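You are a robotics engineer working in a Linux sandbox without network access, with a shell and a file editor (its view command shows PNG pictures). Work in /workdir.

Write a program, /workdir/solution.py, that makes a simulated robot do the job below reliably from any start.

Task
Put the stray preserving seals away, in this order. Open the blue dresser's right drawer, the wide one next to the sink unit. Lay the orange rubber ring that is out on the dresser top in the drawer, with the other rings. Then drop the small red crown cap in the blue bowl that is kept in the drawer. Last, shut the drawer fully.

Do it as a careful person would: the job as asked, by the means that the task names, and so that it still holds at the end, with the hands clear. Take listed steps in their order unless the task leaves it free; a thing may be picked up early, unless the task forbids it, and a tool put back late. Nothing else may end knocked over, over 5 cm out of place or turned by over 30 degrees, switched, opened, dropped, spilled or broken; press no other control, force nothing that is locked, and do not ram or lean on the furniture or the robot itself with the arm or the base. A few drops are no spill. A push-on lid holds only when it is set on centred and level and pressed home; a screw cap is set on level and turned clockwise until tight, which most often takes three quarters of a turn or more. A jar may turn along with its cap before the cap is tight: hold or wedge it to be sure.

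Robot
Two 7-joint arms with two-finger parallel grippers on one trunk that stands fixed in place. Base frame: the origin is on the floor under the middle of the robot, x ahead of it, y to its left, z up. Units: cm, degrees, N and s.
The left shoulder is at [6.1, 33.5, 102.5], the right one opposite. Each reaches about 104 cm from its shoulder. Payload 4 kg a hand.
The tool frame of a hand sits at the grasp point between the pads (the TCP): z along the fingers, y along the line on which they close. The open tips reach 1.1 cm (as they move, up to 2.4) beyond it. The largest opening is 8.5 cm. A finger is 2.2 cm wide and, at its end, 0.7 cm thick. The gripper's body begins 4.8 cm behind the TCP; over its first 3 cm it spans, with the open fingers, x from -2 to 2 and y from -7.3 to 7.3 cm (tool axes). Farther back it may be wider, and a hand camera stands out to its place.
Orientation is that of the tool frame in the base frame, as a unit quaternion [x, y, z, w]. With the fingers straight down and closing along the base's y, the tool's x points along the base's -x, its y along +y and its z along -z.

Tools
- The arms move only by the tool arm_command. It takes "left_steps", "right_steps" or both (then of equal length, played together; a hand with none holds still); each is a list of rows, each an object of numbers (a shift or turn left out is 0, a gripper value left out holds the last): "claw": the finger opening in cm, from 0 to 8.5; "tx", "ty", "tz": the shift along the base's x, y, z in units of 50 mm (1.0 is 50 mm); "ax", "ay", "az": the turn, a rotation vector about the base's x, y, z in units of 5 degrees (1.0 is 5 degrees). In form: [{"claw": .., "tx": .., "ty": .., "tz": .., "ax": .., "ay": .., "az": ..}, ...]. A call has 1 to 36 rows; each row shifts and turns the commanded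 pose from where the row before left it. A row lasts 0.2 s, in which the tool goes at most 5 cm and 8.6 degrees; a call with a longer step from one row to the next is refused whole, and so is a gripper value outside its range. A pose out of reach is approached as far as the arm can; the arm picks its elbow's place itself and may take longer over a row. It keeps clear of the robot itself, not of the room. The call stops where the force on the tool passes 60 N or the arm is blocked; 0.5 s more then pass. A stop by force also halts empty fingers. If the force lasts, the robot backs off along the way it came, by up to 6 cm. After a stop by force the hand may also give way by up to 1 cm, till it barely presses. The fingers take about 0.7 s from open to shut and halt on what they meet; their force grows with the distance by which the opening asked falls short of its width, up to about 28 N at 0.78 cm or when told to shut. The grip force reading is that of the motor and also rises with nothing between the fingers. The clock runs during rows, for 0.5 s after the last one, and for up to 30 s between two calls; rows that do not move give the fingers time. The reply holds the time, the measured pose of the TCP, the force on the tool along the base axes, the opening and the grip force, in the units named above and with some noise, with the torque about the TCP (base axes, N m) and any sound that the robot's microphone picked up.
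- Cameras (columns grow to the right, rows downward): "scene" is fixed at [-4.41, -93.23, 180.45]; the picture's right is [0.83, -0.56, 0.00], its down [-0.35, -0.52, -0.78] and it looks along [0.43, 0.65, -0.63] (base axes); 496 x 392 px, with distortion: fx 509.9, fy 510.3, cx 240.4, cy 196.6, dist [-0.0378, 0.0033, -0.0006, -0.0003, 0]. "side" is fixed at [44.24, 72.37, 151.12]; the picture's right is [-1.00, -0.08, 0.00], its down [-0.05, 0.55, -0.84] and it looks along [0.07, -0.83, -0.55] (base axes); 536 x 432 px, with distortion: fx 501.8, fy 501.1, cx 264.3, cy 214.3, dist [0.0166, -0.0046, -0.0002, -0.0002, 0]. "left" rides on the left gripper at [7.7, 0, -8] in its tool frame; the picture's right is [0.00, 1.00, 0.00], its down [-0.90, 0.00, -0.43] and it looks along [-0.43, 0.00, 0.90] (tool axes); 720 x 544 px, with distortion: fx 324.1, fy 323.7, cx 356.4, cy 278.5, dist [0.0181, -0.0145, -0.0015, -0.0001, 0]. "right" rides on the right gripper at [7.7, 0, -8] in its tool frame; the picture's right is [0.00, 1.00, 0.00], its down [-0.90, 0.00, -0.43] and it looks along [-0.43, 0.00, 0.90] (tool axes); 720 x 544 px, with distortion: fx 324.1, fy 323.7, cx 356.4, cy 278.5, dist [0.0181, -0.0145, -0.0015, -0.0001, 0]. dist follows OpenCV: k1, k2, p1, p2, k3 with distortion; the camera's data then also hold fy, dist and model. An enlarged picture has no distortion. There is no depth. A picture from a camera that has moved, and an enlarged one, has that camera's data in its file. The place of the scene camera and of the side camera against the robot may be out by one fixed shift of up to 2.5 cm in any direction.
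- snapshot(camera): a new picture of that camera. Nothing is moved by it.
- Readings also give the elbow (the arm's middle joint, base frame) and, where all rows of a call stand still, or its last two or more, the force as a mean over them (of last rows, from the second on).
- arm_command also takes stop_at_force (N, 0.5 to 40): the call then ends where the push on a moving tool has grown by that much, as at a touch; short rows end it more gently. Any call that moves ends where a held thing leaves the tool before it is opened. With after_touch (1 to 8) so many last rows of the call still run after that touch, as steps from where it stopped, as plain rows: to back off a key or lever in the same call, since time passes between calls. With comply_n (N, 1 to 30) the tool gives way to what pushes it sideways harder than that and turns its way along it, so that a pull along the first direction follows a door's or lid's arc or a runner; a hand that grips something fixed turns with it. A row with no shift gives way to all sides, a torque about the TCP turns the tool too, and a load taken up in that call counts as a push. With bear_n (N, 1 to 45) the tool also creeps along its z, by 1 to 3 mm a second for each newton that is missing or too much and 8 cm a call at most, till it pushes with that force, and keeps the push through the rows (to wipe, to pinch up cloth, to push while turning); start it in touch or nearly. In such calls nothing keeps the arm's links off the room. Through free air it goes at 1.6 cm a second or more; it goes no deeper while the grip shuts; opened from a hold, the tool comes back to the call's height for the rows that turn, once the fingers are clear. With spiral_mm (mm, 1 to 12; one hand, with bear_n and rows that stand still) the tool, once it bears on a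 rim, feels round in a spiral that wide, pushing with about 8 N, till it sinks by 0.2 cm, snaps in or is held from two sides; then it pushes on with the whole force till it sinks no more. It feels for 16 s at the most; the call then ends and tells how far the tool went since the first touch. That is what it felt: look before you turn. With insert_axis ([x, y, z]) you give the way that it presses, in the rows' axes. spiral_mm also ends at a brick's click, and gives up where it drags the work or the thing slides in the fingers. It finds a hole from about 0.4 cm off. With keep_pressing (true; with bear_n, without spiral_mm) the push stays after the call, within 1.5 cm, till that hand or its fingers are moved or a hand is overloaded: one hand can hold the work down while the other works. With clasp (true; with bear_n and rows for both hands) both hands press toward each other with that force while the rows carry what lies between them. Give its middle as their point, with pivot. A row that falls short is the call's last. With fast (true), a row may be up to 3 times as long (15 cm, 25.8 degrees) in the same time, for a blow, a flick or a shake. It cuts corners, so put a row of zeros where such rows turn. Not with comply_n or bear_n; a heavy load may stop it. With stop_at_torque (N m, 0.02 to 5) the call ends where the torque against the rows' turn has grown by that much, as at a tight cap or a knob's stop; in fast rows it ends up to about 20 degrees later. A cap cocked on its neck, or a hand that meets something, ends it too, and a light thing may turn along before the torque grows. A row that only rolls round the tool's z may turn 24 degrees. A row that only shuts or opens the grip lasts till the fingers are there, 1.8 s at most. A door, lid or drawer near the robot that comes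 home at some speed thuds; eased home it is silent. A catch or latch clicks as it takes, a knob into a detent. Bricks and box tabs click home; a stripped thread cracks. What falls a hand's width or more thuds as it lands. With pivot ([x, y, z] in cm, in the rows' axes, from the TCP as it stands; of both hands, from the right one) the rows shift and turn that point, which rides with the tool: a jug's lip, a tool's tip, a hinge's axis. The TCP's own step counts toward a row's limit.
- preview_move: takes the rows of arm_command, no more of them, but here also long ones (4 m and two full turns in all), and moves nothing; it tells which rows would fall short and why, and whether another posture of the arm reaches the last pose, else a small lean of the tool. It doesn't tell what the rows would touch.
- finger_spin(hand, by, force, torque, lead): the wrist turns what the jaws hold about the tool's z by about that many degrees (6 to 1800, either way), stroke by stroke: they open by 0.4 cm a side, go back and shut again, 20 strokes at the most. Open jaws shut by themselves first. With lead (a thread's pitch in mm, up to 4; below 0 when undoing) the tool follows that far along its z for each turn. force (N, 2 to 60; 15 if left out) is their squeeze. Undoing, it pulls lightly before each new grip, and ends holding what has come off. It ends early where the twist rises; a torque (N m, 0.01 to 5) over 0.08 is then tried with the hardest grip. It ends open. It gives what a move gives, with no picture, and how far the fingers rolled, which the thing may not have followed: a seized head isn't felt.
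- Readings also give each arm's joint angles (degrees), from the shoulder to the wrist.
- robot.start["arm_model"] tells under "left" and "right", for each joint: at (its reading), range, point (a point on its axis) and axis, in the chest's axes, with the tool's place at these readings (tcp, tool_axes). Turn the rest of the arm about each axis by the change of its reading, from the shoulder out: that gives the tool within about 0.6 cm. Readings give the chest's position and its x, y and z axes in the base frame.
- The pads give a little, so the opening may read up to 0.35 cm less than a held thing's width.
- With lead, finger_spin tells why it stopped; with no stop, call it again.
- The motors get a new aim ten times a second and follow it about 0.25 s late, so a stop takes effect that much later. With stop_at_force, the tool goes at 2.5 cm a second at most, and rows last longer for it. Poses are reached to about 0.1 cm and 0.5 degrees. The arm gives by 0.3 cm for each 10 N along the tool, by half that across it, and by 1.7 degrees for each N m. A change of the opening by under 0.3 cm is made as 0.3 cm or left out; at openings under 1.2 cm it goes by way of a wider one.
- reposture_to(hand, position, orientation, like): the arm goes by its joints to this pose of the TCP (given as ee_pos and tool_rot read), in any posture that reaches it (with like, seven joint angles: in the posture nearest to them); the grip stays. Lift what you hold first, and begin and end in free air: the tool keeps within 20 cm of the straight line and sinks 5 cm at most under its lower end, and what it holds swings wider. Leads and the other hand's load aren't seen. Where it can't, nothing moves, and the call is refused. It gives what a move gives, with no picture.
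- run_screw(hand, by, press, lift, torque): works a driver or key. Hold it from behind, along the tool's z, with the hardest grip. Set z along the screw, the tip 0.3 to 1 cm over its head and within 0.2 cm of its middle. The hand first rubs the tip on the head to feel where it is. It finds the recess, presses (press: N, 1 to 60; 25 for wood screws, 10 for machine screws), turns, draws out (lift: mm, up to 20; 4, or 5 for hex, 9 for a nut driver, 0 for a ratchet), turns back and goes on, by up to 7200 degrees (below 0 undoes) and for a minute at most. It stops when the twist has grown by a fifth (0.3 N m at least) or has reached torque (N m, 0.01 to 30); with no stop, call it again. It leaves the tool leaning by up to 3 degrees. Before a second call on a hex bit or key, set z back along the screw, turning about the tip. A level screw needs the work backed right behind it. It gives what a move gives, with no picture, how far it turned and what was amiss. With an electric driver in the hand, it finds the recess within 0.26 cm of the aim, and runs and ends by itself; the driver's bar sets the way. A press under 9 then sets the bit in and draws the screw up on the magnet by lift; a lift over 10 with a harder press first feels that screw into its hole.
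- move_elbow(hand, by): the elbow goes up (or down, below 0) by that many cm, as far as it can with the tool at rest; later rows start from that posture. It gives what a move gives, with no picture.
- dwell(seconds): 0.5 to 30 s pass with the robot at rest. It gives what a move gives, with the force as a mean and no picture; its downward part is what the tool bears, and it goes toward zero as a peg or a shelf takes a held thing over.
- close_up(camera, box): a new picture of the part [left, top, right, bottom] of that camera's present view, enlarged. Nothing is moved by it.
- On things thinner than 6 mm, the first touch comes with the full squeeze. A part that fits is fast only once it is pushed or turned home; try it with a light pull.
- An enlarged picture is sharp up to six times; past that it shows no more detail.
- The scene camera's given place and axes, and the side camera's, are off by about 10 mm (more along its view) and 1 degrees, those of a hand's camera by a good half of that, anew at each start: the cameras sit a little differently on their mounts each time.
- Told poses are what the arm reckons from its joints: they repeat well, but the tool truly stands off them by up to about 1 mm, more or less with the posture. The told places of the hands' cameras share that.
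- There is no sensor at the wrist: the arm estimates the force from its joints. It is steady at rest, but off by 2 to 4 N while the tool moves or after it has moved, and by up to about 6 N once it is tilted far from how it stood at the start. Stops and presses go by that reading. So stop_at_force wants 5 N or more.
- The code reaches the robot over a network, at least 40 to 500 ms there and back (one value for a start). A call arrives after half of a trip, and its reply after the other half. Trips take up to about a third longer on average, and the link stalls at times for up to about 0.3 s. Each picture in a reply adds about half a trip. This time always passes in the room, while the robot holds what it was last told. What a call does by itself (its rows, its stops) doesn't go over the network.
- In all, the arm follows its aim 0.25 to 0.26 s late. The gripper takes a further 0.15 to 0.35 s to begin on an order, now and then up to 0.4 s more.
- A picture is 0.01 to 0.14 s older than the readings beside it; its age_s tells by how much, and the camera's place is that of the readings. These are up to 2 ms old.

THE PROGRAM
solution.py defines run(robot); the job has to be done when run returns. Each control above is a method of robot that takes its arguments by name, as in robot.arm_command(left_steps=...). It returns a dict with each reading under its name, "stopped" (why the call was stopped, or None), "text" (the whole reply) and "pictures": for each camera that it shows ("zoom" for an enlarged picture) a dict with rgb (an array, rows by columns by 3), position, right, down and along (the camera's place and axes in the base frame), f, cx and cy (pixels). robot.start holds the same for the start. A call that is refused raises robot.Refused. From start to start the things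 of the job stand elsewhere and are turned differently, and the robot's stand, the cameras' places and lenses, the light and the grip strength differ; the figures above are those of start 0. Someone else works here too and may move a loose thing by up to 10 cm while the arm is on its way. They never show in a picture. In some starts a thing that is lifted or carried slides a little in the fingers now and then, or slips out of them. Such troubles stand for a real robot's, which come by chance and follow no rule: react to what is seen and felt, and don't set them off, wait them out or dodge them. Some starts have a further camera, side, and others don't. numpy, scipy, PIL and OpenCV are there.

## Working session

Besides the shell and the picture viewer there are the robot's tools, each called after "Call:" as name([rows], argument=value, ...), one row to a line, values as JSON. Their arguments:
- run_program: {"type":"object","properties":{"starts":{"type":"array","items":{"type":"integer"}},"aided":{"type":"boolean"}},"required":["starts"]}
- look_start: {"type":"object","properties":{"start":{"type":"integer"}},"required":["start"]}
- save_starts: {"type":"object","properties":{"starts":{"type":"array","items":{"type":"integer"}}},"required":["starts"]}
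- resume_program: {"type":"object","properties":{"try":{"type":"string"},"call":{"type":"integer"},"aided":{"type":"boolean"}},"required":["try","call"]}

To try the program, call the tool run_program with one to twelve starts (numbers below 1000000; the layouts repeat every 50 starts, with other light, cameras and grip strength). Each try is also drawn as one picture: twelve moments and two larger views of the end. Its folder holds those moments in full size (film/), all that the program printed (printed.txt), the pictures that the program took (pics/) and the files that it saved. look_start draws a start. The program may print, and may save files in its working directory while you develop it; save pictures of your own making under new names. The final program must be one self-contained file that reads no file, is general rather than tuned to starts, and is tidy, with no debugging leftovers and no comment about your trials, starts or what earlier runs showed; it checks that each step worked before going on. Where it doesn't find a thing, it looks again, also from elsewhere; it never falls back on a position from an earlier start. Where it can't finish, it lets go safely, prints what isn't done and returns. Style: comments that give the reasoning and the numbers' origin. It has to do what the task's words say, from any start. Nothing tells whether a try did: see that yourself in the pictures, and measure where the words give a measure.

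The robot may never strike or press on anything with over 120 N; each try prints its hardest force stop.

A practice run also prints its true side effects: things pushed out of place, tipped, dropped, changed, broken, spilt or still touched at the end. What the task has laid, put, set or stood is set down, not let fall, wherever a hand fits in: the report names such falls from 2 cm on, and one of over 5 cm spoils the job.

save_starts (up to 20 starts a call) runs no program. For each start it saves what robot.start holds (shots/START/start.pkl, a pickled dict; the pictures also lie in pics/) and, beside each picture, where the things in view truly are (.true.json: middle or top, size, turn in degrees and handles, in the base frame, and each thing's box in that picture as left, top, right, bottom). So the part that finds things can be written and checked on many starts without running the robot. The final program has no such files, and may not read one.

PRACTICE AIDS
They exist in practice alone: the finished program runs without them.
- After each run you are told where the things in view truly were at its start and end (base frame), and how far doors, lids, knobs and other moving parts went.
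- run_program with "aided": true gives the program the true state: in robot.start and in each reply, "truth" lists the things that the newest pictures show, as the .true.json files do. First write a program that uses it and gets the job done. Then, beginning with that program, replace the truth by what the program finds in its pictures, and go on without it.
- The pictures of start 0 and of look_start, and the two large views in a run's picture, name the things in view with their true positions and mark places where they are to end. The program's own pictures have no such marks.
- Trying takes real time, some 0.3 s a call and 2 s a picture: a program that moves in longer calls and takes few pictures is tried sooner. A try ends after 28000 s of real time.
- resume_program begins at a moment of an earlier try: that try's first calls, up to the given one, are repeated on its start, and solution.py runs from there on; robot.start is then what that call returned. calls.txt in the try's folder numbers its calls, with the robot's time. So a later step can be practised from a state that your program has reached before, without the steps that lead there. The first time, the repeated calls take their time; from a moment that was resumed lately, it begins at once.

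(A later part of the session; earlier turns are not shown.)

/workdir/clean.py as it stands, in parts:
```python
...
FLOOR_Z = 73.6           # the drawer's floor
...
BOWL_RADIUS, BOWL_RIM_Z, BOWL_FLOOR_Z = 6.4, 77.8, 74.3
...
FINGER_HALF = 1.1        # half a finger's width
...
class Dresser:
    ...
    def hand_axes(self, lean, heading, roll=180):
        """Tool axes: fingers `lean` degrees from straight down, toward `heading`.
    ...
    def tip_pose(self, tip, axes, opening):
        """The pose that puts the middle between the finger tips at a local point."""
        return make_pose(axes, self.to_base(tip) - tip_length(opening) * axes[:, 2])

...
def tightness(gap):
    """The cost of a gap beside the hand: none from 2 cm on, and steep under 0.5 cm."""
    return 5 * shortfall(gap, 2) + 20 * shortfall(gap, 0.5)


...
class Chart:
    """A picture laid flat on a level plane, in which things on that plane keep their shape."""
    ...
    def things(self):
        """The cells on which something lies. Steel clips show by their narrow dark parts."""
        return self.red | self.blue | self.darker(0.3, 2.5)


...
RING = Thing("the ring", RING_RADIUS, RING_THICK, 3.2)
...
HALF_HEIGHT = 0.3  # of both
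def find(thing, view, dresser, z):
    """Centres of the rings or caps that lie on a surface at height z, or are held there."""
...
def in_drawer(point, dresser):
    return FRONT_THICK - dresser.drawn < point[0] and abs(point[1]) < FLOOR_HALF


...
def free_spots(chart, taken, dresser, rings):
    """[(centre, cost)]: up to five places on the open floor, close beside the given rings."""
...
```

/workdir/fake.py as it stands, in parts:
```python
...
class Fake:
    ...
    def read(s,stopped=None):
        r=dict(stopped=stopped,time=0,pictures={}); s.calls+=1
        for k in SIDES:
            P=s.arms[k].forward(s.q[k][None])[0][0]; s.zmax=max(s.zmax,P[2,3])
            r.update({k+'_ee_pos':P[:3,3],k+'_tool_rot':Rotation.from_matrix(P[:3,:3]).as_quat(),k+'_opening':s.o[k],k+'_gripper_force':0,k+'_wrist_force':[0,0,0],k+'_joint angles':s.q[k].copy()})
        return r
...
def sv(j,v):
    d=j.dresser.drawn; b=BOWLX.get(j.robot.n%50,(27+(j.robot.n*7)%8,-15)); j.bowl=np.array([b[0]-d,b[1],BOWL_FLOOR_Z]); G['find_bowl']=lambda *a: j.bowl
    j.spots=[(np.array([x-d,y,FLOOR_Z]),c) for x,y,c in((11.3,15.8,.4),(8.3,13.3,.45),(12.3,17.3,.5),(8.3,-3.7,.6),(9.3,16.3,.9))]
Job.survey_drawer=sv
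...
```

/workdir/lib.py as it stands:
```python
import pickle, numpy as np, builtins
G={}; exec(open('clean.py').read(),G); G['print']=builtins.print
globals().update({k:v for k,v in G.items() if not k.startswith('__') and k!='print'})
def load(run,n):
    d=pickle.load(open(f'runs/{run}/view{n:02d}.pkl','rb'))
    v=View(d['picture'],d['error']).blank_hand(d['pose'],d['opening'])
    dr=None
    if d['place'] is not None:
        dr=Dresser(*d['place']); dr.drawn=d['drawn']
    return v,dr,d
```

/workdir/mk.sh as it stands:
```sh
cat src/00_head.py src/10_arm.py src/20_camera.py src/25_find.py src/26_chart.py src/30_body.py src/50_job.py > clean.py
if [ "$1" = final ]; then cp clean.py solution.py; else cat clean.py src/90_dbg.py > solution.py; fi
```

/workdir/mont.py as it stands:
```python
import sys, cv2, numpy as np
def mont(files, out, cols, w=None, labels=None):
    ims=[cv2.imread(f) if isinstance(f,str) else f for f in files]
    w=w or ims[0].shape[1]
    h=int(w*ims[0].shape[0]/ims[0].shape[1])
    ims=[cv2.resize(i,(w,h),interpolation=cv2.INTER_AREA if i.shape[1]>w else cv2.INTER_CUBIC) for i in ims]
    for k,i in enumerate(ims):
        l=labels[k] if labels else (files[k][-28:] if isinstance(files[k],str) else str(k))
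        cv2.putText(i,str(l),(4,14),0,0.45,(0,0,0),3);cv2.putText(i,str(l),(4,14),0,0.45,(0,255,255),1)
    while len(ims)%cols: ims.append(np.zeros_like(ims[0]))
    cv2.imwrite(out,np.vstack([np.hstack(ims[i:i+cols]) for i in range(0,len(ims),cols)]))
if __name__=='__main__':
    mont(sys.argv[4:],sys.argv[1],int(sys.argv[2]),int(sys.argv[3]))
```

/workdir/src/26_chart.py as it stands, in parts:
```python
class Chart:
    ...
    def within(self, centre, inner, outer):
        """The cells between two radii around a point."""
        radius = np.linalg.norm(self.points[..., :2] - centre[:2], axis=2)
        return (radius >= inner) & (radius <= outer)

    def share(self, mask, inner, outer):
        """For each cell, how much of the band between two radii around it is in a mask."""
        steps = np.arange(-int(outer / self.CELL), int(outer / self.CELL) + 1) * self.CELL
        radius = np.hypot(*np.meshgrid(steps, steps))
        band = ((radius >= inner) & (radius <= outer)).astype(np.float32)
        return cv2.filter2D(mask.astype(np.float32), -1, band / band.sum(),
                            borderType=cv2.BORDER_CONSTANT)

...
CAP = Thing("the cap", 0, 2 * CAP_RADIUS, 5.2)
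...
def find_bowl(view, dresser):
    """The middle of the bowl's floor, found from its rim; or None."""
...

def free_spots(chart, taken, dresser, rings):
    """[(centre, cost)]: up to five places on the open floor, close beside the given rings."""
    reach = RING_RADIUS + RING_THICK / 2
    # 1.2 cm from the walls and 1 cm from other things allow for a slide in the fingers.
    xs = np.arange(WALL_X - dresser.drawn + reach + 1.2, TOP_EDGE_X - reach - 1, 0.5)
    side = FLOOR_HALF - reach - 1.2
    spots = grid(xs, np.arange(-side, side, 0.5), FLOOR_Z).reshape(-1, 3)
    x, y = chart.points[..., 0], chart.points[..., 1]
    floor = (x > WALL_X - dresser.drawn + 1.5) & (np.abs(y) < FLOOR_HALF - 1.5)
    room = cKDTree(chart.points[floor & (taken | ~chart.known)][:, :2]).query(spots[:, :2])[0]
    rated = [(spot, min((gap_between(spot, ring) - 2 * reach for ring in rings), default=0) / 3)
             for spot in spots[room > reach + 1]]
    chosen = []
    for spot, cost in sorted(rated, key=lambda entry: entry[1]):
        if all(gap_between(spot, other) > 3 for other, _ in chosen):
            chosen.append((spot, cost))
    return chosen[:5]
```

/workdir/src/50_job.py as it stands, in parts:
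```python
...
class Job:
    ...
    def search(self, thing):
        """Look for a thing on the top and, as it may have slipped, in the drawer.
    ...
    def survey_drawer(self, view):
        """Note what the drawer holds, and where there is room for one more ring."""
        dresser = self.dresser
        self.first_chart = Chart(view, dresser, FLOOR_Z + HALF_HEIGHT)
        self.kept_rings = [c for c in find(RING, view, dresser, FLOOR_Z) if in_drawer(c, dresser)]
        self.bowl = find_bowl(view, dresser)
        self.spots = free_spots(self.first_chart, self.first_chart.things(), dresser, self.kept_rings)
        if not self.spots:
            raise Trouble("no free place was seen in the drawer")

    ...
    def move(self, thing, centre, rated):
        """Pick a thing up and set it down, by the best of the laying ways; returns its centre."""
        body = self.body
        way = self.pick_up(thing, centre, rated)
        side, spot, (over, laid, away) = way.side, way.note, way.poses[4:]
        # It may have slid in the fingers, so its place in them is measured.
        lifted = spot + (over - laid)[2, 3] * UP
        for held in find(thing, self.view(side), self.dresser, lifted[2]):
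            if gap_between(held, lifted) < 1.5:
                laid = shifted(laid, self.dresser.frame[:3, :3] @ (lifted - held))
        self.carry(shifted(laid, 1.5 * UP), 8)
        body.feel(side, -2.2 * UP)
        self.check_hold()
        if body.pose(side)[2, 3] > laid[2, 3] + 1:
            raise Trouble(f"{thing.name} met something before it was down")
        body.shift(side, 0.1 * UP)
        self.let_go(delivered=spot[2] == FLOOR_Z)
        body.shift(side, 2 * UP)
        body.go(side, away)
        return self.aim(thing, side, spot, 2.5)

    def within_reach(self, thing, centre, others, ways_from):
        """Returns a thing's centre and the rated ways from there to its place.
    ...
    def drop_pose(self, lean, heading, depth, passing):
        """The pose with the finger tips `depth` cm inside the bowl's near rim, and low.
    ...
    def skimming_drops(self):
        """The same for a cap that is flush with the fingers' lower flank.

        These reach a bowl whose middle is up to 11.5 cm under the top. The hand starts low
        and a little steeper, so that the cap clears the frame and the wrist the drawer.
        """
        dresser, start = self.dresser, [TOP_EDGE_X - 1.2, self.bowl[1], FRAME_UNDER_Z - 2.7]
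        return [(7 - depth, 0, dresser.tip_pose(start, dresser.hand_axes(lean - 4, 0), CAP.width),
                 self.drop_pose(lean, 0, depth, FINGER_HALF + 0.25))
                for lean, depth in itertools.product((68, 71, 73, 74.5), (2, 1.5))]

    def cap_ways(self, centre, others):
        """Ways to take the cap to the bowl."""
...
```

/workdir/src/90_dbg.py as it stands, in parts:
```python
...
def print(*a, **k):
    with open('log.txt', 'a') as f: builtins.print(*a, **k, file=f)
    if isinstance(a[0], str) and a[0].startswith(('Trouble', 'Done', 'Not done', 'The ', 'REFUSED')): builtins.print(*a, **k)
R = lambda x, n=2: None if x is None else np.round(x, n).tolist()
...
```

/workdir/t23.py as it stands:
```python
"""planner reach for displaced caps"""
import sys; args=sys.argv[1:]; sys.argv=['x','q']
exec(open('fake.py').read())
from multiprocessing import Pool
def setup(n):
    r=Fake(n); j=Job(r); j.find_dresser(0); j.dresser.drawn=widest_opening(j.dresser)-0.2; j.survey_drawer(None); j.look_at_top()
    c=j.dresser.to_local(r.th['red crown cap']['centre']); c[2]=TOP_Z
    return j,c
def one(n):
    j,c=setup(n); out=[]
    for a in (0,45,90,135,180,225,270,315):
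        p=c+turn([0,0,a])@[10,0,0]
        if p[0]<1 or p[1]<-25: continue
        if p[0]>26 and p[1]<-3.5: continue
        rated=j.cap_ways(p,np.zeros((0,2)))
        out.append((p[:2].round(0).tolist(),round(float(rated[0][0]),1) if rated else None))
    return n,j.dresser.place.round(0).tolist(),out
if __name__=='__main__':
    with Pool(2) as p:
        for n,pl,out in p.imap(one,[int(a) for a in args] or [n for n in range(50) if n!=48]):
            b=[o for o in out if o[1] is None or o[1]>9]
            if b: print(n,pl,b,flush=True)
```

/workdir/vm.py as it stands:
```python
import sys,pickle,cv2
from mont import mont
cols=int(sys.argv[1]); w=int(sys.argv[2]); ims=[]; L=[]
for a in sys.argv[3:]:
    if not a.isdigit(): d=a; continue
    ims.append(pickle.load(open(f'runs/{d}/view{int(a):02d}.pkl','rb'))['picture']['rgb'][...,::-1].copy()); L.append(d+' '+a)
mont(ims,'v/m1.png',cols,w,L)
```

```bash
cd /workdir && for s in 2348 2201; do echo == $s; grep -E "^(PLAN the (cap|ring)|SHADED|SURVEY|RAIL|BOWL|INBOWL|Trouble|NEAR|HOPERR|FOUND|AIM|FEEL|GRIP)" runs/024_start$s/log.txt | cut -c1-170; done; grep -B5 -A3 "'stop_at_force': 10" runs/024_start2201/log.txt | tail -n +10 | cut -c1-230; python vm.py 3 560 024_start2348 3 7 8 9 024_start2201 3 9
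```

```text
== 2348
FEEL False [-1.71, -0.01, 71.79]
FEEL True [-0.5, 0.04, 71.76]
GRIP 1.19
RAIL [51.93, 46.35, 45.09]
FEEL False [-4.07, -7.98, 81.03]
BOWL None view 3
SURVEY 22.99 4 bowl None [[-14.2, 13.3], [-10.7, 16.8], [-14.2, -4.2], [-13.7, 16.3]]
FOUND the ring [9.93, 19.26, 89.0] view 4
PLAN the ring left 3.9 best 3.9 (20, 15) (20, 45) [-11.0, -7.0, 88.0] [-45, 23, -20, 99, 26, 45, -49] r2:1+0 l2:154+-0
AIM [9.87, 19.27, 89.0] view 5
AIM [9.87, 19.27, 89.0] view 6
FEEL True [11.58, 15.46, 89.38]
GRIP 0.59
FEEL True [-10.84, -6.63, 74.82]
AIM [-14.15, -4.4, 73.6] view 8
BOWL None view 9
SHADED [11.1, -15.9, 74.3] view 10
FOUND the cap [18.53, 4.89, 89.0] view 11
PLAN the cap left 28.33 best 28.33 (30, 0) (30, 0) [2.0, -5.0, 96.0] [-39, 30, -25, 94, 43, 37, -56] r2:0+0 l2:81+0
Trouble: the cap no longer lies where it was seen.
FOUND the cap [18.35, 12.07, 89.0] view 13
PLAN the cap left 28.29 best 28.29 (30, 0) (30, 0) [2.0, -5.0, 96.0] [-58, 31, -41, 100, 52, 37, -56] r2:0+0 l2:86+0
AIM [18.57, 12.07, 89.0] view 14
AIM [18.84, 12.15, 89.0] view 15
FEEL True [19.39, 12.05, 89.53]
GRIP 3.08
FEEL True [5.69, -4.96, 89.56]
AIM [4.85, -5.03, 89.0] view 17
PLAN the cap left 26.62 best 26.23 (0, 0) (73, 0) [4.0, -16.0, 80.0] [-46, 58, -81, 71, 57, 93, -54] r2:0+0 l2:94+0
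AIM [5.0, -5.03, 89.0] view 18
AIM [5.0, -5.03, 89.0] view 19
FEEL True [4.66, -4.93, 88.97]
GRIP 3.08
FEEL False [6.19, -15.88, 78.92]
INBOWL False view 21
Trouble: the cap was not seen in the bowl.
INBOWL False view 23
INBOWL False view 25
INBOWL False view 27
FOUND the cap None view 27
FEEL True [-0.76, -0.1, 79.76]
== 2201
FEEL False [-1.67, -0.01, 71.81]
FEEL True [-0.53, -0.0, 71.82]
GRIP 1.21
RAIL [51.92, 46.33, 44.93]
FEEL False [-4.17, -7.92, 80.87]
BOWL [6.72, -13.65, 74.3] view 3
SURVEY 23.18 4 bowl [6.72, -13.65, 74.3] [[-14.4, 13.3], [-10.4, 17.8], [-14.9, -4.2], [-13.4, 16.3]]
FOUND the ring [3.79, 14.83, 89.0] view 4
PLAN the ring left 2.91 best 2.91 (10, 15) (10, 15) [-14.0, -8.0, 88.0] [106, -45, 98, 98, 55, 76, -78] r2:0+0 l2:126+0
AIM [3.87, 14.85, 89.0] view 5
AIM [3.85, 14.9, 89.0] view 6
FEEL True [5.18, 11.01, 89.18]
GRIP 0.62
FEEL True [-13.24, -7.98, 73.95]
AIM [-14.88, -4.28, 73.6] view 8
FOUND the cap [22.31, 14.66, 89.0] view 9
PLAN the cap left 12.95 best 12.95 (40, 0) (40, 0) [1.0, -5.0, 95.0] [100, -45, 108, 109, 94, 49, -83] r2:182+0 l3:132+18
AIM [22.2, 14.75, 89.0] view 10
AIM [22.55, 14.66, 89.0] view 11
FEEL True [23.04, 14.7, 89.66]
GRIP 3.08
FEEL True [5.79, -4.98, 89.7]
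AIM [5.07, -5.1, 89.0] view 13
PLAN the cap left 11.48 best 11.48 (0, 0) (68, 0) [0.0, -14.0, 79.0] [-42, 50, -65, 71, -136, -84, 119] r2:0+0 l4:447+33
AIM [5.22, -5.03, 89.0] view 14
AIM [5.3, -5.03, 89.0] view 15
FEEL True [4.84, -5.0, 89.03]
GRIP 3.08
FEEL False [2.34, -13.64, 78.69]
INBOWL True view 17
FEEL True [-0.68, -0.11, 79.62]
--
  t214 l tip [4.74, -5.16, 93.99] F [0.6, 1.2, -2.7] o 3.08 25.8 q [-43, 50, -65, 70, -136, -85, 119] links 2.4   
  t216 l tip [4.98, -13.6, 91.95] F [-0.1, -0.0, -0.5] o 3.08 25.9 q [-30, 56, -61, 59, -133, -87, 116] links 2.5   
  t219 l tip [-4.17, -13.64, 92.09] F [1.4, -0.3, -3.6] o 3.08 26.3 q [8, 44, -36, 120, -83, -85, 26] links 11.7   
  t221 l tip [-2.16, -13.68, 80.12] F [-0.1, -0.4, -2.7] o 3.08 25.8 q [9, 62, -29, 118, -71, -86, 12] links 10.0   
VIEW 16 left
  t224 l tip [2.34, -13.64, 78.69] F [-1.7, -0.7, -0.5] o 3.08 25.9 q [7, 66, -24, 114, -65, -87, 12] links 5.1 {'stop_at_force': 10}  
FEEL False [2.34, -13.64, 78.69]
  t225 l tip [2.16, -13.62, 78.65] F [-0.4, -0.1, -1.1] o 4.45 0.1 q [7, 66, -24, 114, -65, -87, 12] links 5.1   
  t227 l tip [-2.31, -13.71, 80.3] F [0.4, -0.3, -3.1] o 4.45 0.1 q [9, 62, -29, 118, -71, -87, 13] links 10.1   
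```

View /workdir/v/m1.png

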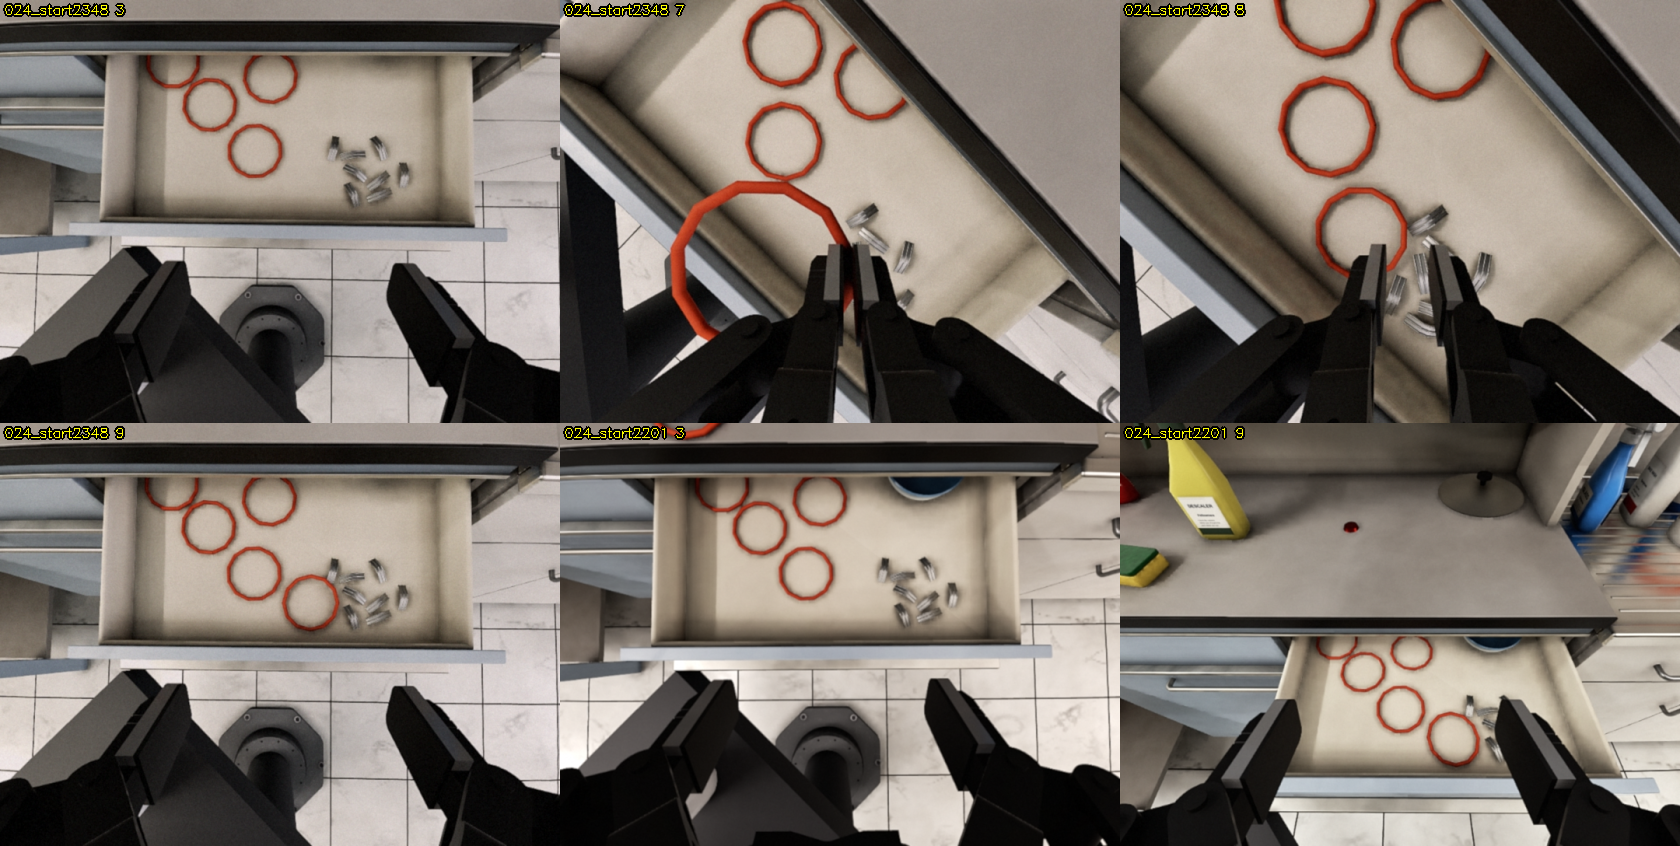

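```bash
cd /workdir && cat > t27.py <<'EOF'
from lib import *
import cv2,glob,re,os,sys
def survey_view(run):
    log=open(f'runs/{run}/log.txt').read(); m=re.search(r'^BOWL .* view (\d+)\nSURVEY ([\d.]+)',log,re.M)
    v,d,_=load(run,int(m[1])); d.drawn=float(m[2]); return v,d
if __name__=='__main__':
  ims=[]
  for run in sys.argv[1:]:
    v,d=survey_view(run); c=Chart(v,d,FLOOR_Z+HALF_HEIGHT)
    g=np.clip((np.nan_to_num(c.light,nan=3.5)-3.5)/2,0,1)*255; im=cv2.cvtColor(g.astype(np.uint8),cv2.COLOR_GRAY2BGR)
    t=c.things(); e=t&~cv2.erode(t.astype(np.uint8),np.ones((3,3))).astype(bool); im[e]=(0,0,255)
    rings=[k for k in find(RING,v,d,FLOOR_Z) if in_drawer(k,d)]
    for s,cost in free_spots(c,t,d,rings): cv2.circle(im,(int((s[1]+30)/c.CELL),int((s[0]+40)/c.CELL)),int(4.4/c.CELL),(0,160,0),1)
    i=int((40-d.drawn)/c.CELL); im=im[i:i+210,30:370][::-1,::-1]
    im=cv2.resize(im,None,fx=1.6,fy=1.6); cv2.putText(im,run,(5,15),0,0.5,(0,255,255),1); ims.append(im)
  while len(ims)%3: ims.append(ims[0]*0)
  cv2.imwrite('v/m1.png',np.vstack([np.hstack(ims[k:k+3]) for k in range(0,len(ims),3)]))
EOF
python t27.py 024_start2348 024_start2201 024_start2198 $(ls runs | grep ^016 | head -6)
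```

```text
(no output)
```

View /workdir/v/m1.png

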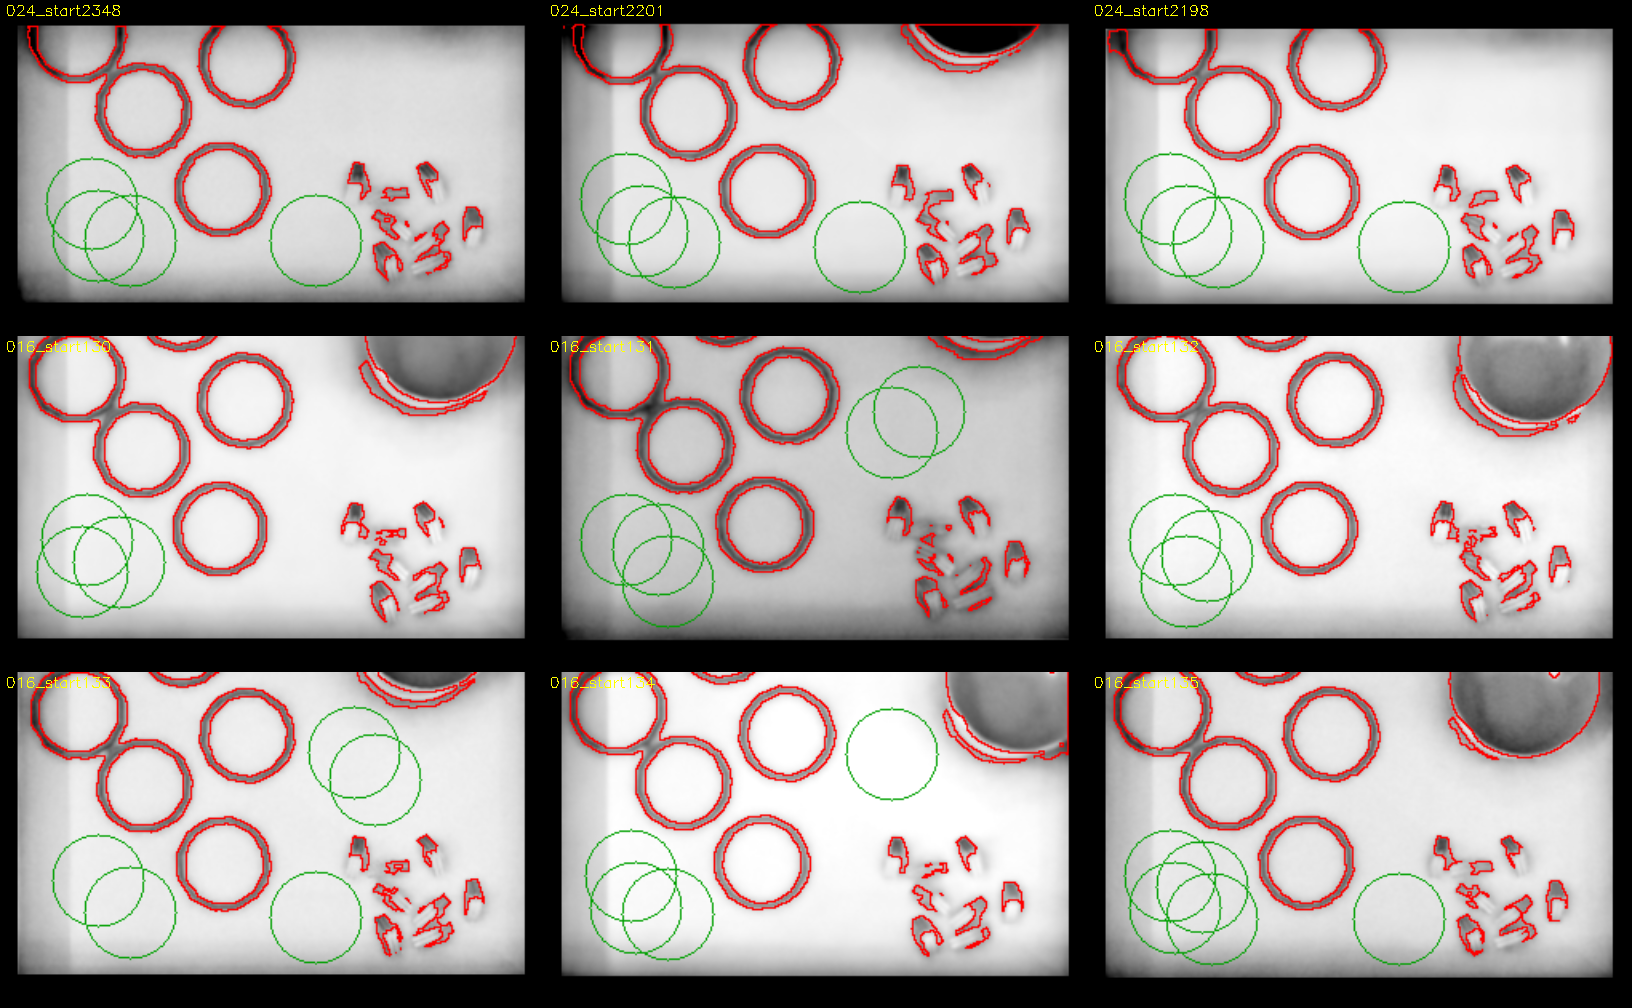

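```bash
cd /workdir && python - <<'EOF'
def sub(path, old, new):
    s=open(path).read(); assert s.count(old)==1, (s.count(old), old)
    open(path,'w').write(s.replace(old,new))
C='src/26_chart.py'; J='src/50_job.py'
sub(C,'''def free_spots(chart, taken, dresser, rings):
    """[(centre, cost)]: up to five places on the open floor, close beside the given rings."""
''','''def free_spots(chart, dresser, rings, bowl):
    """[(centre, cost)]: up to five places on the open floor, close beside the given rings."""
    # A clip's bright end is lost against the lining; it reaches 1 cm past its dark part.
    steel = chart.things() & (chart.share(chart.red | chart.blue, 0, 1) < 0.01)
    taken = chart.things() | (chart.share(steel, 0, 1) > 0.02) | ~chart.known
    if bowl is not None:
        taken |= chart.within(bowl, 0, BOWL_RADIUS)
''')
sub(C,"floor & (taken | ~chart.known)","floor & taken")
sub(J,"free_spots(self.first_chart, self.first_chart.things(), dresser, self.kept_rings)","free_spots(self.first_chart, dresser, self.kept_rings, self.bowl)")
sub(J,'''        return [(7 - depth, 0, dresser.tip_pose(start, dresser.hand_axes(lean - 4, 0), CAP.width),
                 self.drop_pose(lean, 0, depth, FINGER_HALF + 0.25))
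                for lean, depth in itertools.product((68, 71, 73, 74.5), (2, 1.5))]
''','''        return [(5 - depth + tightness(over_rim), 0,
                 dresser.tip_pose(start, dresser.hand_axes(lean - 4, 0), CAP.width),
                 self.drop_pose(lean, 0, depth, FINGER_HALF + over_rim))
                for lean, depth, over_rim in itertools.product((68, 71, 73, 74.5), (2, 1.5), (0.7, 0.3))]
''')
EOF
sh mk.sh; export OMP_NUM_THREADS=1 OPENBLAS_NUM_THREADS=1
sed -i 's/free_spots(c,t,d,rings)/free_spots(c,d,rings,find_bowl(v,d))/' t27.py
cat > t28.py <<'EOF'
from t27 import *
from multiprocessing import Pool
def f(run):
    try: v,d=survey_view(run)
    except Exception as e: return run,None
    c=Chart(v,d,FLOOR_Z+HALF_HEIGHT); rings=[k for k in find(RING,v,d,FLOOR_Z) if in_drawer(k,d)]
    return run,[(round(float(s[0]+d.drawn)),round(float(s[1])),round(float(k),1)) for s,k in free_spots(c,d,rings,find_bowl(v,d))]
if __name__=='__main__':
    runs=[os.path.basename(r) for r in sorted(glob.glob('runs/01[4-6]_*')+glob.glob('runs/02*'))]
    with Pool(2) as p: R=p.map(f,runs)
    import collections
    print(collections.Counter(len(s) for r,s in R if s is not None))
    print(collections.Counter((x//3*3,y//3*3) for r,s in R if s for x,y,k in s))
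    for r,s in R[-9:]: print(r,s)
EOF
python t28.py
python - <<'EOF'
import glob,re,numpy as np
out=[]
for f in sorted(glob.glob('/workdir/runs/01[4-6]_*/log.txt')+glob.glob('/workdir/runs/02*/log.txt')):
    lean=None
    for l in open(f):
        m=re.match(r'PLAN the ring \w+ \S+ best \S+ \((\d+)',l)
        if m: lean=int(m[1])
        if l.startswith('PLAN the cap'): lean=None
        m=re.match(r'FEEL (\w+) \[.*, ([\d.]+)\]',l)
        if m and lean is not None and float(m[2])<76: out.append(round(float(m[2])-73.6-1.1*np.sin(np.radians(lean)),2))
print(len(out),sorted(map(float,out))[:4],sorted(map(float,out))[-8:])
EOF
python fake.py v 48 1 2>&1 | grep -E '^(PLAN the cap|Trouble|[0-9])' | cut -c1-200
```

```text
Counter({3: 27, 5: 14, 4: 13})
Counter({(9, 15): 53, (9, 12): 33, (12, 15): 31, (6, 12): 19, (12, 18): 18, (21, -9): 15, (6, 15): 11, (21, -12): 9, (24, -9): 6, (9, 18): 6, (21, -18): 2})
023_start2098 [(12, 17, 0.3), (9, 14, 0.4), (9, 17, 1.3)]
023_start2101 [(13, 18, 0.4), (11, 14, 0.4), (10, 17, 1.1)]
023_start2148 [(8, 13, 0.4), (11, 14, 0.4), (9, 17, 1.3)]
024_start2151 [(9, 14, 0.4), (12, 17, 0.4), (8, 17, 1.3)]
024_start2198 [(9, 13, 0.4), (13, 18, 0.4), (10, 16, 1.0)]
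024_start2201 [(9, 13, 0.4), (13, 18, 0.4), (10, 16, 1.0)]
024_start2248 [(9, 14, 0.4), (12, 17, 0.4), (8, 17, 1.3)]
024_start2298 [(13, 18, 0.4), (11, 15, 0.4), (8, 13, 0.4), (9, 17, 1.3)]
024_start2348 [(9, 13, 0.4), (12, 17, 0.4), (9, 16, 1.2)]
54 [-0.1, -0.02, -0.01, -0.01] [0.22, 0.23, 0.23, 0.24, 0.4, 0.49, 0.57, 0.84]
PLAN the cap left 43.54 best 43.54 (40, 0) (40, 0) [1.0, -15.0, 95.0] [-42, 30, -32, 107, 78, 33, -91] r2:0+0 l2:117+0
PLAN the cap left 40.73 best 40.73 (0, 0) (74, 0) [4.0, -16.0, 80.0] [-30, 65, -85, 55, 66, 100, -72] r2:0+0 l2:95+0
48 24s z120 l2.1 l4.7*46 l0.8 l1.5 l4.1 l1.6 l43. l40. r2.0*62 r0.2 r2.0 ['NEAR links 0.9 0', 'NEAR links 0.9 0']
PLAN the cap left 14.24 best 14.24 (40, 15) (40, 15) [1.0, -16.0, 95.0] [-38, 30, -17, 102, 68, 32, -89] r2:0+0 l2:120+0
PLAN the cap left 11.0 best 11.0 (0, 0) (68, 0) [1.0, -14.0, 80.0] [-30, 65, -85, 55, 66, 100, -72] r2:0+0 l3:99+5
1 37s z128 l2.2*42 l4.7*40 l0.8 l1.5 l3.0 l2.4 l14. l11. r2.0*50 r0.2 r2.0 []
```

```bash
cd /workdir && sed -i 's/if body.pose(side)\[2, 3\] > laid\[2, 3\] + 1:/if body.pose(side)[2, 3] > laid[2, 3] + 0.7:/' src/50_job.py && sh mk.sh && sed -i 's/for x,y,c in((11.3,15.8,.4),(8.3,13.3,.45),(12.3,17.3,.5),(8.3,-3.7,.6),(9.3,16.3,.9))/for x,y,c in((9,13.5,.4),(12.5,17.5,.4),(9,16.8,1.2))/' fake.py && export OMP_NUM_THREADS=1 OPENBLAS_NUM_THREADS=1 && (python fake.py q $(seq 0 2 49) > f0.txt 2>&1 & python fake.py q $(seq 1 2 49) > f1.txt 2>&1; wait); sort -n f0.txt f1.txt | cut -c1-170
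```

```text
Still running in the background as job /tmp/bash_jobs.1000/5ca6ef711adc (pid 8095).
```

```bash
cat /tmp/bash_jobs.1000/5ca6ef711adc/stdout
```

```text
0 27s z118 r3.2 r4.2 r1.7 r0.5 r5.2 r2.3 r0.4 r3.0 r2.1 r0.6 r0.5 []
1 38s z128 l2.2*42 l4.7*40 l0.8 l1.5 l4.3 l1.7 l14. l10. r2.0*50 r0.2 r2.0 []
2 26s z123 r2.1 l4.3 l1.6 l0.5 l5.3 l2.3 l0.5 l4.2 l0.8 l0.1 l0.4 []
3 13s z122 r2.3 r4.0*44 l1.3*47 l1.0 r4.6*53 r1.2 r2.8*44 r0.9 r0.0 r1.5 []
4 13s z139 r5.1 l4.4 l1.8*36 l0.8 l2.5 l0.4 l3.4 l1.2*48 l0.1 l0.3 []
5 12s z123 r3.6 l4.4 l1.7 l0.3 l2.6 l0.4 l3.6 l1.2 l0.1 l0.4 []
6 13s z124 r3.0 l5.2 r1.7 r1.4 r3.1 r1.4 r4.2 l1.9 l0.2 l1.5 []
7 13s z117 r3.9 r4.1*46 r1.7 r0.4 r2.8 r0.4 r3.4 r1.6 r0.6 r0.4 []
8 15s z122 r2.5 r4.1*49 r1.6 r0.4 l2.9 r1.1 r3.2 r1.0 r0.1 r0.4 []
9 33s z123 r2.5 l4.3 l1.6 l0.4 l5.3 l2.3 l0.4 l4.8 l0.8 l0.1 l0.4 []
10 43s z120 r2.9 r4.3*31 r1.8 r1.0 l6.2 r3.0 r1.6 r4.4 r2.6*37 r0.8 r2.0 []
11 14s z120 r2.1 r4.8*50 r0.6 r0.6 l3.2 r1.2 l5.1 l1.1 l0.1 l0.4 []
12 29s z124 r2.6 l4.5 l2.2 l0.5 l5.3 l2.6 l0.4 l3.8 l0.9 l0.1 l0.4 []
13 16s z122 r5.1 r4.2 r2.2 r1.0 l3.1 r1.3 l4.1 l1.6 l0.5 l0.6 []
14 12s z118 l3.7 l4.0*51 l1.7 l0.3 l3.5 l0.4 l2.9 l1.2*40 l0.1 l0.5 []
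15 16s z119 l2.6 l4.1*74 l2.1 l0.5 r4.1 r0.7 l4.0 l0.9 l0.1 l0.4 []
16 36s z116 r7.4 r4.4*43 r2.4 r1.7 r6.3 r2.6 r2.1 r3.5 r3.5 r0.8 r2.4 []
17 26s z120 r3.4 l4.3 l1.8 l0.4 l4.9 l2.2 l0.6 l4.4 l1.5 l0.6*32 l0.5 []
18 15s z122 l3.8 r4.3 r1.7 r0.4 l3.2 r1.1 l4.1*36 l1.8 l0.6 l0.6 []
19 29s z123 r2.4 l4.3 l1.6 l0.4 l5.3 l2.2 l0.4 l3.5 l0.8 l0.1 l0.4 []
20 38s z118 r5.2 r4.2 r2.2 r1.0 l5.4 r2.8 r1.8 l3.8 l2.9*52 l0.2 r1.3 []
21 13s z123 r2.5 l4.3 l1.6 l0.4 l2.7 l0.4 l3.9 l0.8 l0.1 l0.4 []
22 12s z119 r2.5 l4.8*44 l1.9 l0.3 l3.6 l0.2 l3.1 l0.9 l0.1 l0.4 []
23 22s z134 r5.7*52 l4.4*104 l2.3 l1.6 l2.3 l1.8 l2.9 l3.8 l1.6 l2.4 []
24 13s z123 r3.7 l4.4 l1.7 l0.3 l2.6 l0.4 l3.0 l1.2 l0.1 l0.4 []
25 27s z119 l2.1 l4.3*57 l1.6 l0.5 l5.2 l2.3 l0.5 l5.4 l0.8 l0.1 l0.4 []
26 14s z129 r2.1 r4.3*58 r1.6 r0.4 l4.4 r1.0 l5.2 l0.9*64 l0.1 l0.4 []
27 33s z131 l3.0 r4.7 r0.9 r1.4 l6.0 l3.0 r1.7 r4.4 l2.1*31 l0.3 l2.0 []
28 13s z116 l5.3 l4.0*45 l2.0 l0.9 l2.8 l0.5 l2.9 l1.6 l0.5 l0.9 []
29 29s z120 r3.5 l4.3 l1.8 l0.4 l4.8 l2.2 l0.7 l3.2 l1.5 l0.6*32 l0.5 []
30 30s z117 l2.7 l4.0*53 l1.7 l0.4 l5.4 l2.6 l0.4 l3.0 l0.9 l0.1 l0.4 []
31 13s z118 l3.5 l4.1*51 l1.7 l0.4 l5.2 l0.3 l2.8 l1.6 l0.6 l0.6 []
32 16s z117 r3.5 r4.0*55 r1.5 r0.4 l4.1 r1.1 l3.2 l1.8 l0.6 l0.6 []
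33 28s z122 l2.1 l5.2 l0.2 l0.3 l3.6 l0.3 r6.0 r2.2 r0.3 l1.0 []
34 13s z123 r3.7 l4.4 l1.7 l0.3 l2.8 l0.4 l4.2 l1.3 l0.1 l0.4 []
35 17s z118 r5.3 r4.2 r2.2 r1.0 r5.3 r1.1 l4.2 l2.9 l0.2 r1.3 []
36 37s z124 l2.1 r4.4 r1.6 r0.4 l6.6 l2.8 r1.0 r3.2 r0.6 r0.1 r0.4 []
37 72s z125 l4.9*64 r4.4 r2.3 r0.5 l7.7 l4.1 r2.9 l5.1 r2.4*63 r0.0 r1.4 []
38 34s z125 r2.7 r4.1*69 r1.9 r0.3 l6.4 l2.2 l0.8 l2.4 r1.5 r0.1 r0.4 []
39 17s z116 r5.1 r4.2 r2.2 r1.0 r4.1 r1.1 r4.2 r2.1 r1.0 r1.1 []
40 30s z123 r2.5 l4.3 l1.6 l0.4 l5.3 l2.6 l0.4 l3.1 l0.8 l0.1 l0.4 []
41 56s z118 l2.0 l4.6*45 l1.1 l1.1 l6.7 l4.4 l1.8 l5.2 r1.7*45 r0.7 r1.7 []
42 19s z124 r2.6 r4.1*47 r1.8 r0.7 r3.0 r0.6 l5.8*52 r1.8*36 r0.1 r1.0 []
43 36s z118 l2.0*35 l4.0*45 r1.4 r1.4 l6.9*37 l2.8 l1.1 l3.8 l0.4*62 l0.0 l0.7 []
44 15s z122 r3.3 r4.1 r1.7 r0.4 l3.6 l0.7 l3.7 l1.3 l0.3 l0.9 []
45 17s z118 r4.9 r4.2 r2.1 r0.8 l3.8 r1.3 l4.2 l1.9 l0.6 r1.3 []
46 14s z118 l2.7 l4.1*70 l2.1 l0.5 l3.7 l0.3 l3.5 l1.1 l0.1 l1.9 []
47 25s z123 r3.7 l4.4 l1.7 l0.3 l4.8 l2.2 l0.4 l3.2 l1.2 l0.1 l0.4 []
48 24s z128 l2.1 l4.7*46 l0.8 l1.5 l4.7 l1.6 l43. l41. r2.0*44 r0.2 r2.0 ['NEAR links 0.9 0', 'NEAR links 0.9 0']
49 13s z123 r3.8 l4.4 l1.7 l0.3 l2.5 l0.4 l5.0 l1.3 l0.1 l0.4 []
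```

```bash
cd /workdir && python - <<'EOF'
s=open('t23.py').read()
s=s.replace('''        rated=j.cap_ways(p,np.zeros((0,2)))
        out.append((p[:2].round(0).tolist(),round(float(rated[0][0]),1) if rated else None))''','''        used=[]
        def mv(thing,c,rated): used.append(rated[0][0]); return rated[0][1].note
        j.move=mv
        c2,rated=j.within_reach(CAP,p,np.zeros((0,2)),j.cap_ways)
        out.append((p[:2].round(0).tolist(),round(float(rated[0][0]),1) if rated else None,[round(float(u-rated[0][0]),1) for u in used]))''')
s=s.replace("if o[1] is None or o[1]>9]","if o[1] is None or o[1]>9 or o[2]]").replace("if n!=48","if n not in (1,48)")
open('t23.py','w').write(s)
EOF
export OMP_NUM_THREADS=1 OPENBLAS_NUM_THREADS=1; python t23.py > t23.txt 2>&1; cat t23.txt
```

```text
Still running in the background as job /tmp/bash_jobs.1000/c8f767cfd8f5 (pid 8265).
```

```bash
cat /workdir/t23.txt
```

```text
2 [74.0, 1.0, -0.0] [([28.0, -0.0], None, [])]
6 [70.0, -24.0, -0.0] [([37.0, 13.0], None, []), ([34.0, 20.0], None, [])]
11 [74.0, -4.0, -0.0] [([30.0, 17.0], 2.9, [6.8]), ([27.0, 10.0], 2.9, [5.8])]
18 [64.0, 1.0, -0.0] [([23.0, 31.0], 3.7, [4.8])]
21 [70.0, -4.0, -0.0] [([37.0, 21.0], 3.5, [10.3]), ([34.0, 28.0], 3.5, [5.8]), ([27.0, 31.0], 3.5, [17.3])]
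25 [74.0, 1.0, -0.0] [([36.0, 18.0], None, []), ([33.0, 25.0], 9.9, []), ([26.0, 28.0], 5.0, [4.3]), ([33.0, 11.0], None, [])]
26 [74.0, 1.0, -0.0] [([33.0, 7.0], None, []), ([30.0, 0.0], None, [])]
34 [64.0, -9.0, -0.0] [([33.0, 4.0], 5.0, [4.2])]
37 [60.0, 16.0, -0.0] [([35.0, -3.0], None, [])]
39 [60.0, -4.0, -0.0] [([38.0, -0.0], 2.5, [8.2])]
40 [70.0, -4.0, -0.0] [([19.0, 34.0], 3.0, [4.4])]
41 [56.0, 43.0, 45.0] [([31.0, -1.0], 3.0, [6.3])]
```

```bash
cd /workdir && awk 'length>100 {print FILENAME": "FNR": "length": "$0}' src/00_head.py src/10_arm.py src/20_camera.py src/25_find.py src/26_chart.py src/30_body.py src/50_job.py; python -m pyflakes clean.py 2>&1 | head; python - <<'EOF'
import ast,re,collections
s=open('/workdir/clean.py').read(); t=ast.parse(s)
names=collections.Counter(re.findall(r'[A-Za-z_]\w*',re.sub(r'#.*|"""[\s\S]*?"""','',s)))
print([n for n,c in names.items() if c==1 and (n.isupper() or any(isinstance(x,(ast.FunctionDef,ast.ClassDef)) and x.name==n for x in ast.walk(t)))])
for f in ast.walk(t):
    if isinstance(f,ast.FunctionDef):
        st={n.id for n in ast.walk(f) if isinstance(n,ast.Name) and isinstance(n.ctx,ast.Store)}|{a.arg for a in f.args.args}
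        ld={n.id for n in ast.walk(f) if isinstance(n,ast.Name) and isinstance(n.ctx,ast.Load)}
        u=st-ld-{'_','self'}
        if u: print(f.name,u)
EOF
```

```text
src/10_arm.py: 249: 103:     cost = (tight.max(axis=0) + tight.mean(axis=0) + 6 * shortfall(links, 7) + 30 * shortfall(links, 2)
src/20_camera.py: 67: 102:             hand |= (back > -0.15) & (out < outer) & ((out > half - 0.15) | (crossing[..., 2] < -3.8))
src/30_body.py: 50: 105:         """Move in a straight line. An arm that falls short tries again, unless it bears on something."""
src/50_job.py: 67: 102:         """Aim a hand camera at a local point, with the hand held about as asked; returns its side."""
src/50_job.py: 69: 101:         for side, more, aside, farther in itertools.product(SIDES, (0, -8, 8), HEADINGS, (0, -5, 5)):
src/50_job.py: 90: 102:         return self.view(self.face([3 - self.dresser.drawn, y, FRONT_TOP_Z], 28, 0, 32, "the drawer"))
src/50_job.py: 99: 105:         """Use the first pictures; else draw the hands back, later tilt and turn them, and look again."""
src/50_job.py: 136: 105:                 others = chart.things() & ~chart.within(found[0], thing.radius - own, thing.radius + own)
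src/50_job.py: 243: 110:             behind = FRONT_THICK + (corner_ahead(axes, inward, 0) + depth * axes[:, 2] @ inward) / -axes[2, 2]
src/50_job.py: 316: 102:                    for x in (-0.8, 0, 0.8) for s in (-1, 1) for y in (thing.width + 1, thing.opening)]
src/50_job.py: 339: 105:         in_line = at_height(make_pose(grasp[:3, :3], over[:3, 3] + inside * self.dresser.inward), height)
src/50_job.py: 422: 104:                 ways += [Way(side, poses, None, cost + price + abs(swing) / 60, spot) for side in SIDES]
src/50_job.py: 458: 106:                   if all(gap_between(spot, other) > thing.radius + thing.opening / 2 for other in others)]
src/50_job.py: 491: 113:         tip[2] = max(BOWL_RIM_Z + (passing - 0.8 * depth * cos) / sin, BOWL_FLOOR_Z + 0.5 + CAP_STANDS_OUT * sin)
src/50_job.py: 524: 105:                 for lean, depth, over_rim in itertools.product((68, 71, 73, 74.5), (2, 1.5), (0.7, 0.3))]
src/50_job.py: 545: 103:             side = self.face([3, (-12, 0, 12)[attempt % 3], BOWL_RIM_Z], 35, 0, 25, "the bowl", roll=0)
python3.13: No module named pyflakes
['RETR_EXTERNAL', 'CHAIN_APPROX_SIMPLE', 'BORDER_CONSTANT', 'MORPH_BLACKHAT', 'run']
rate_ways {'count'}
shut_drawer {'attempt'}
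lay_ring {'attempt'}
```

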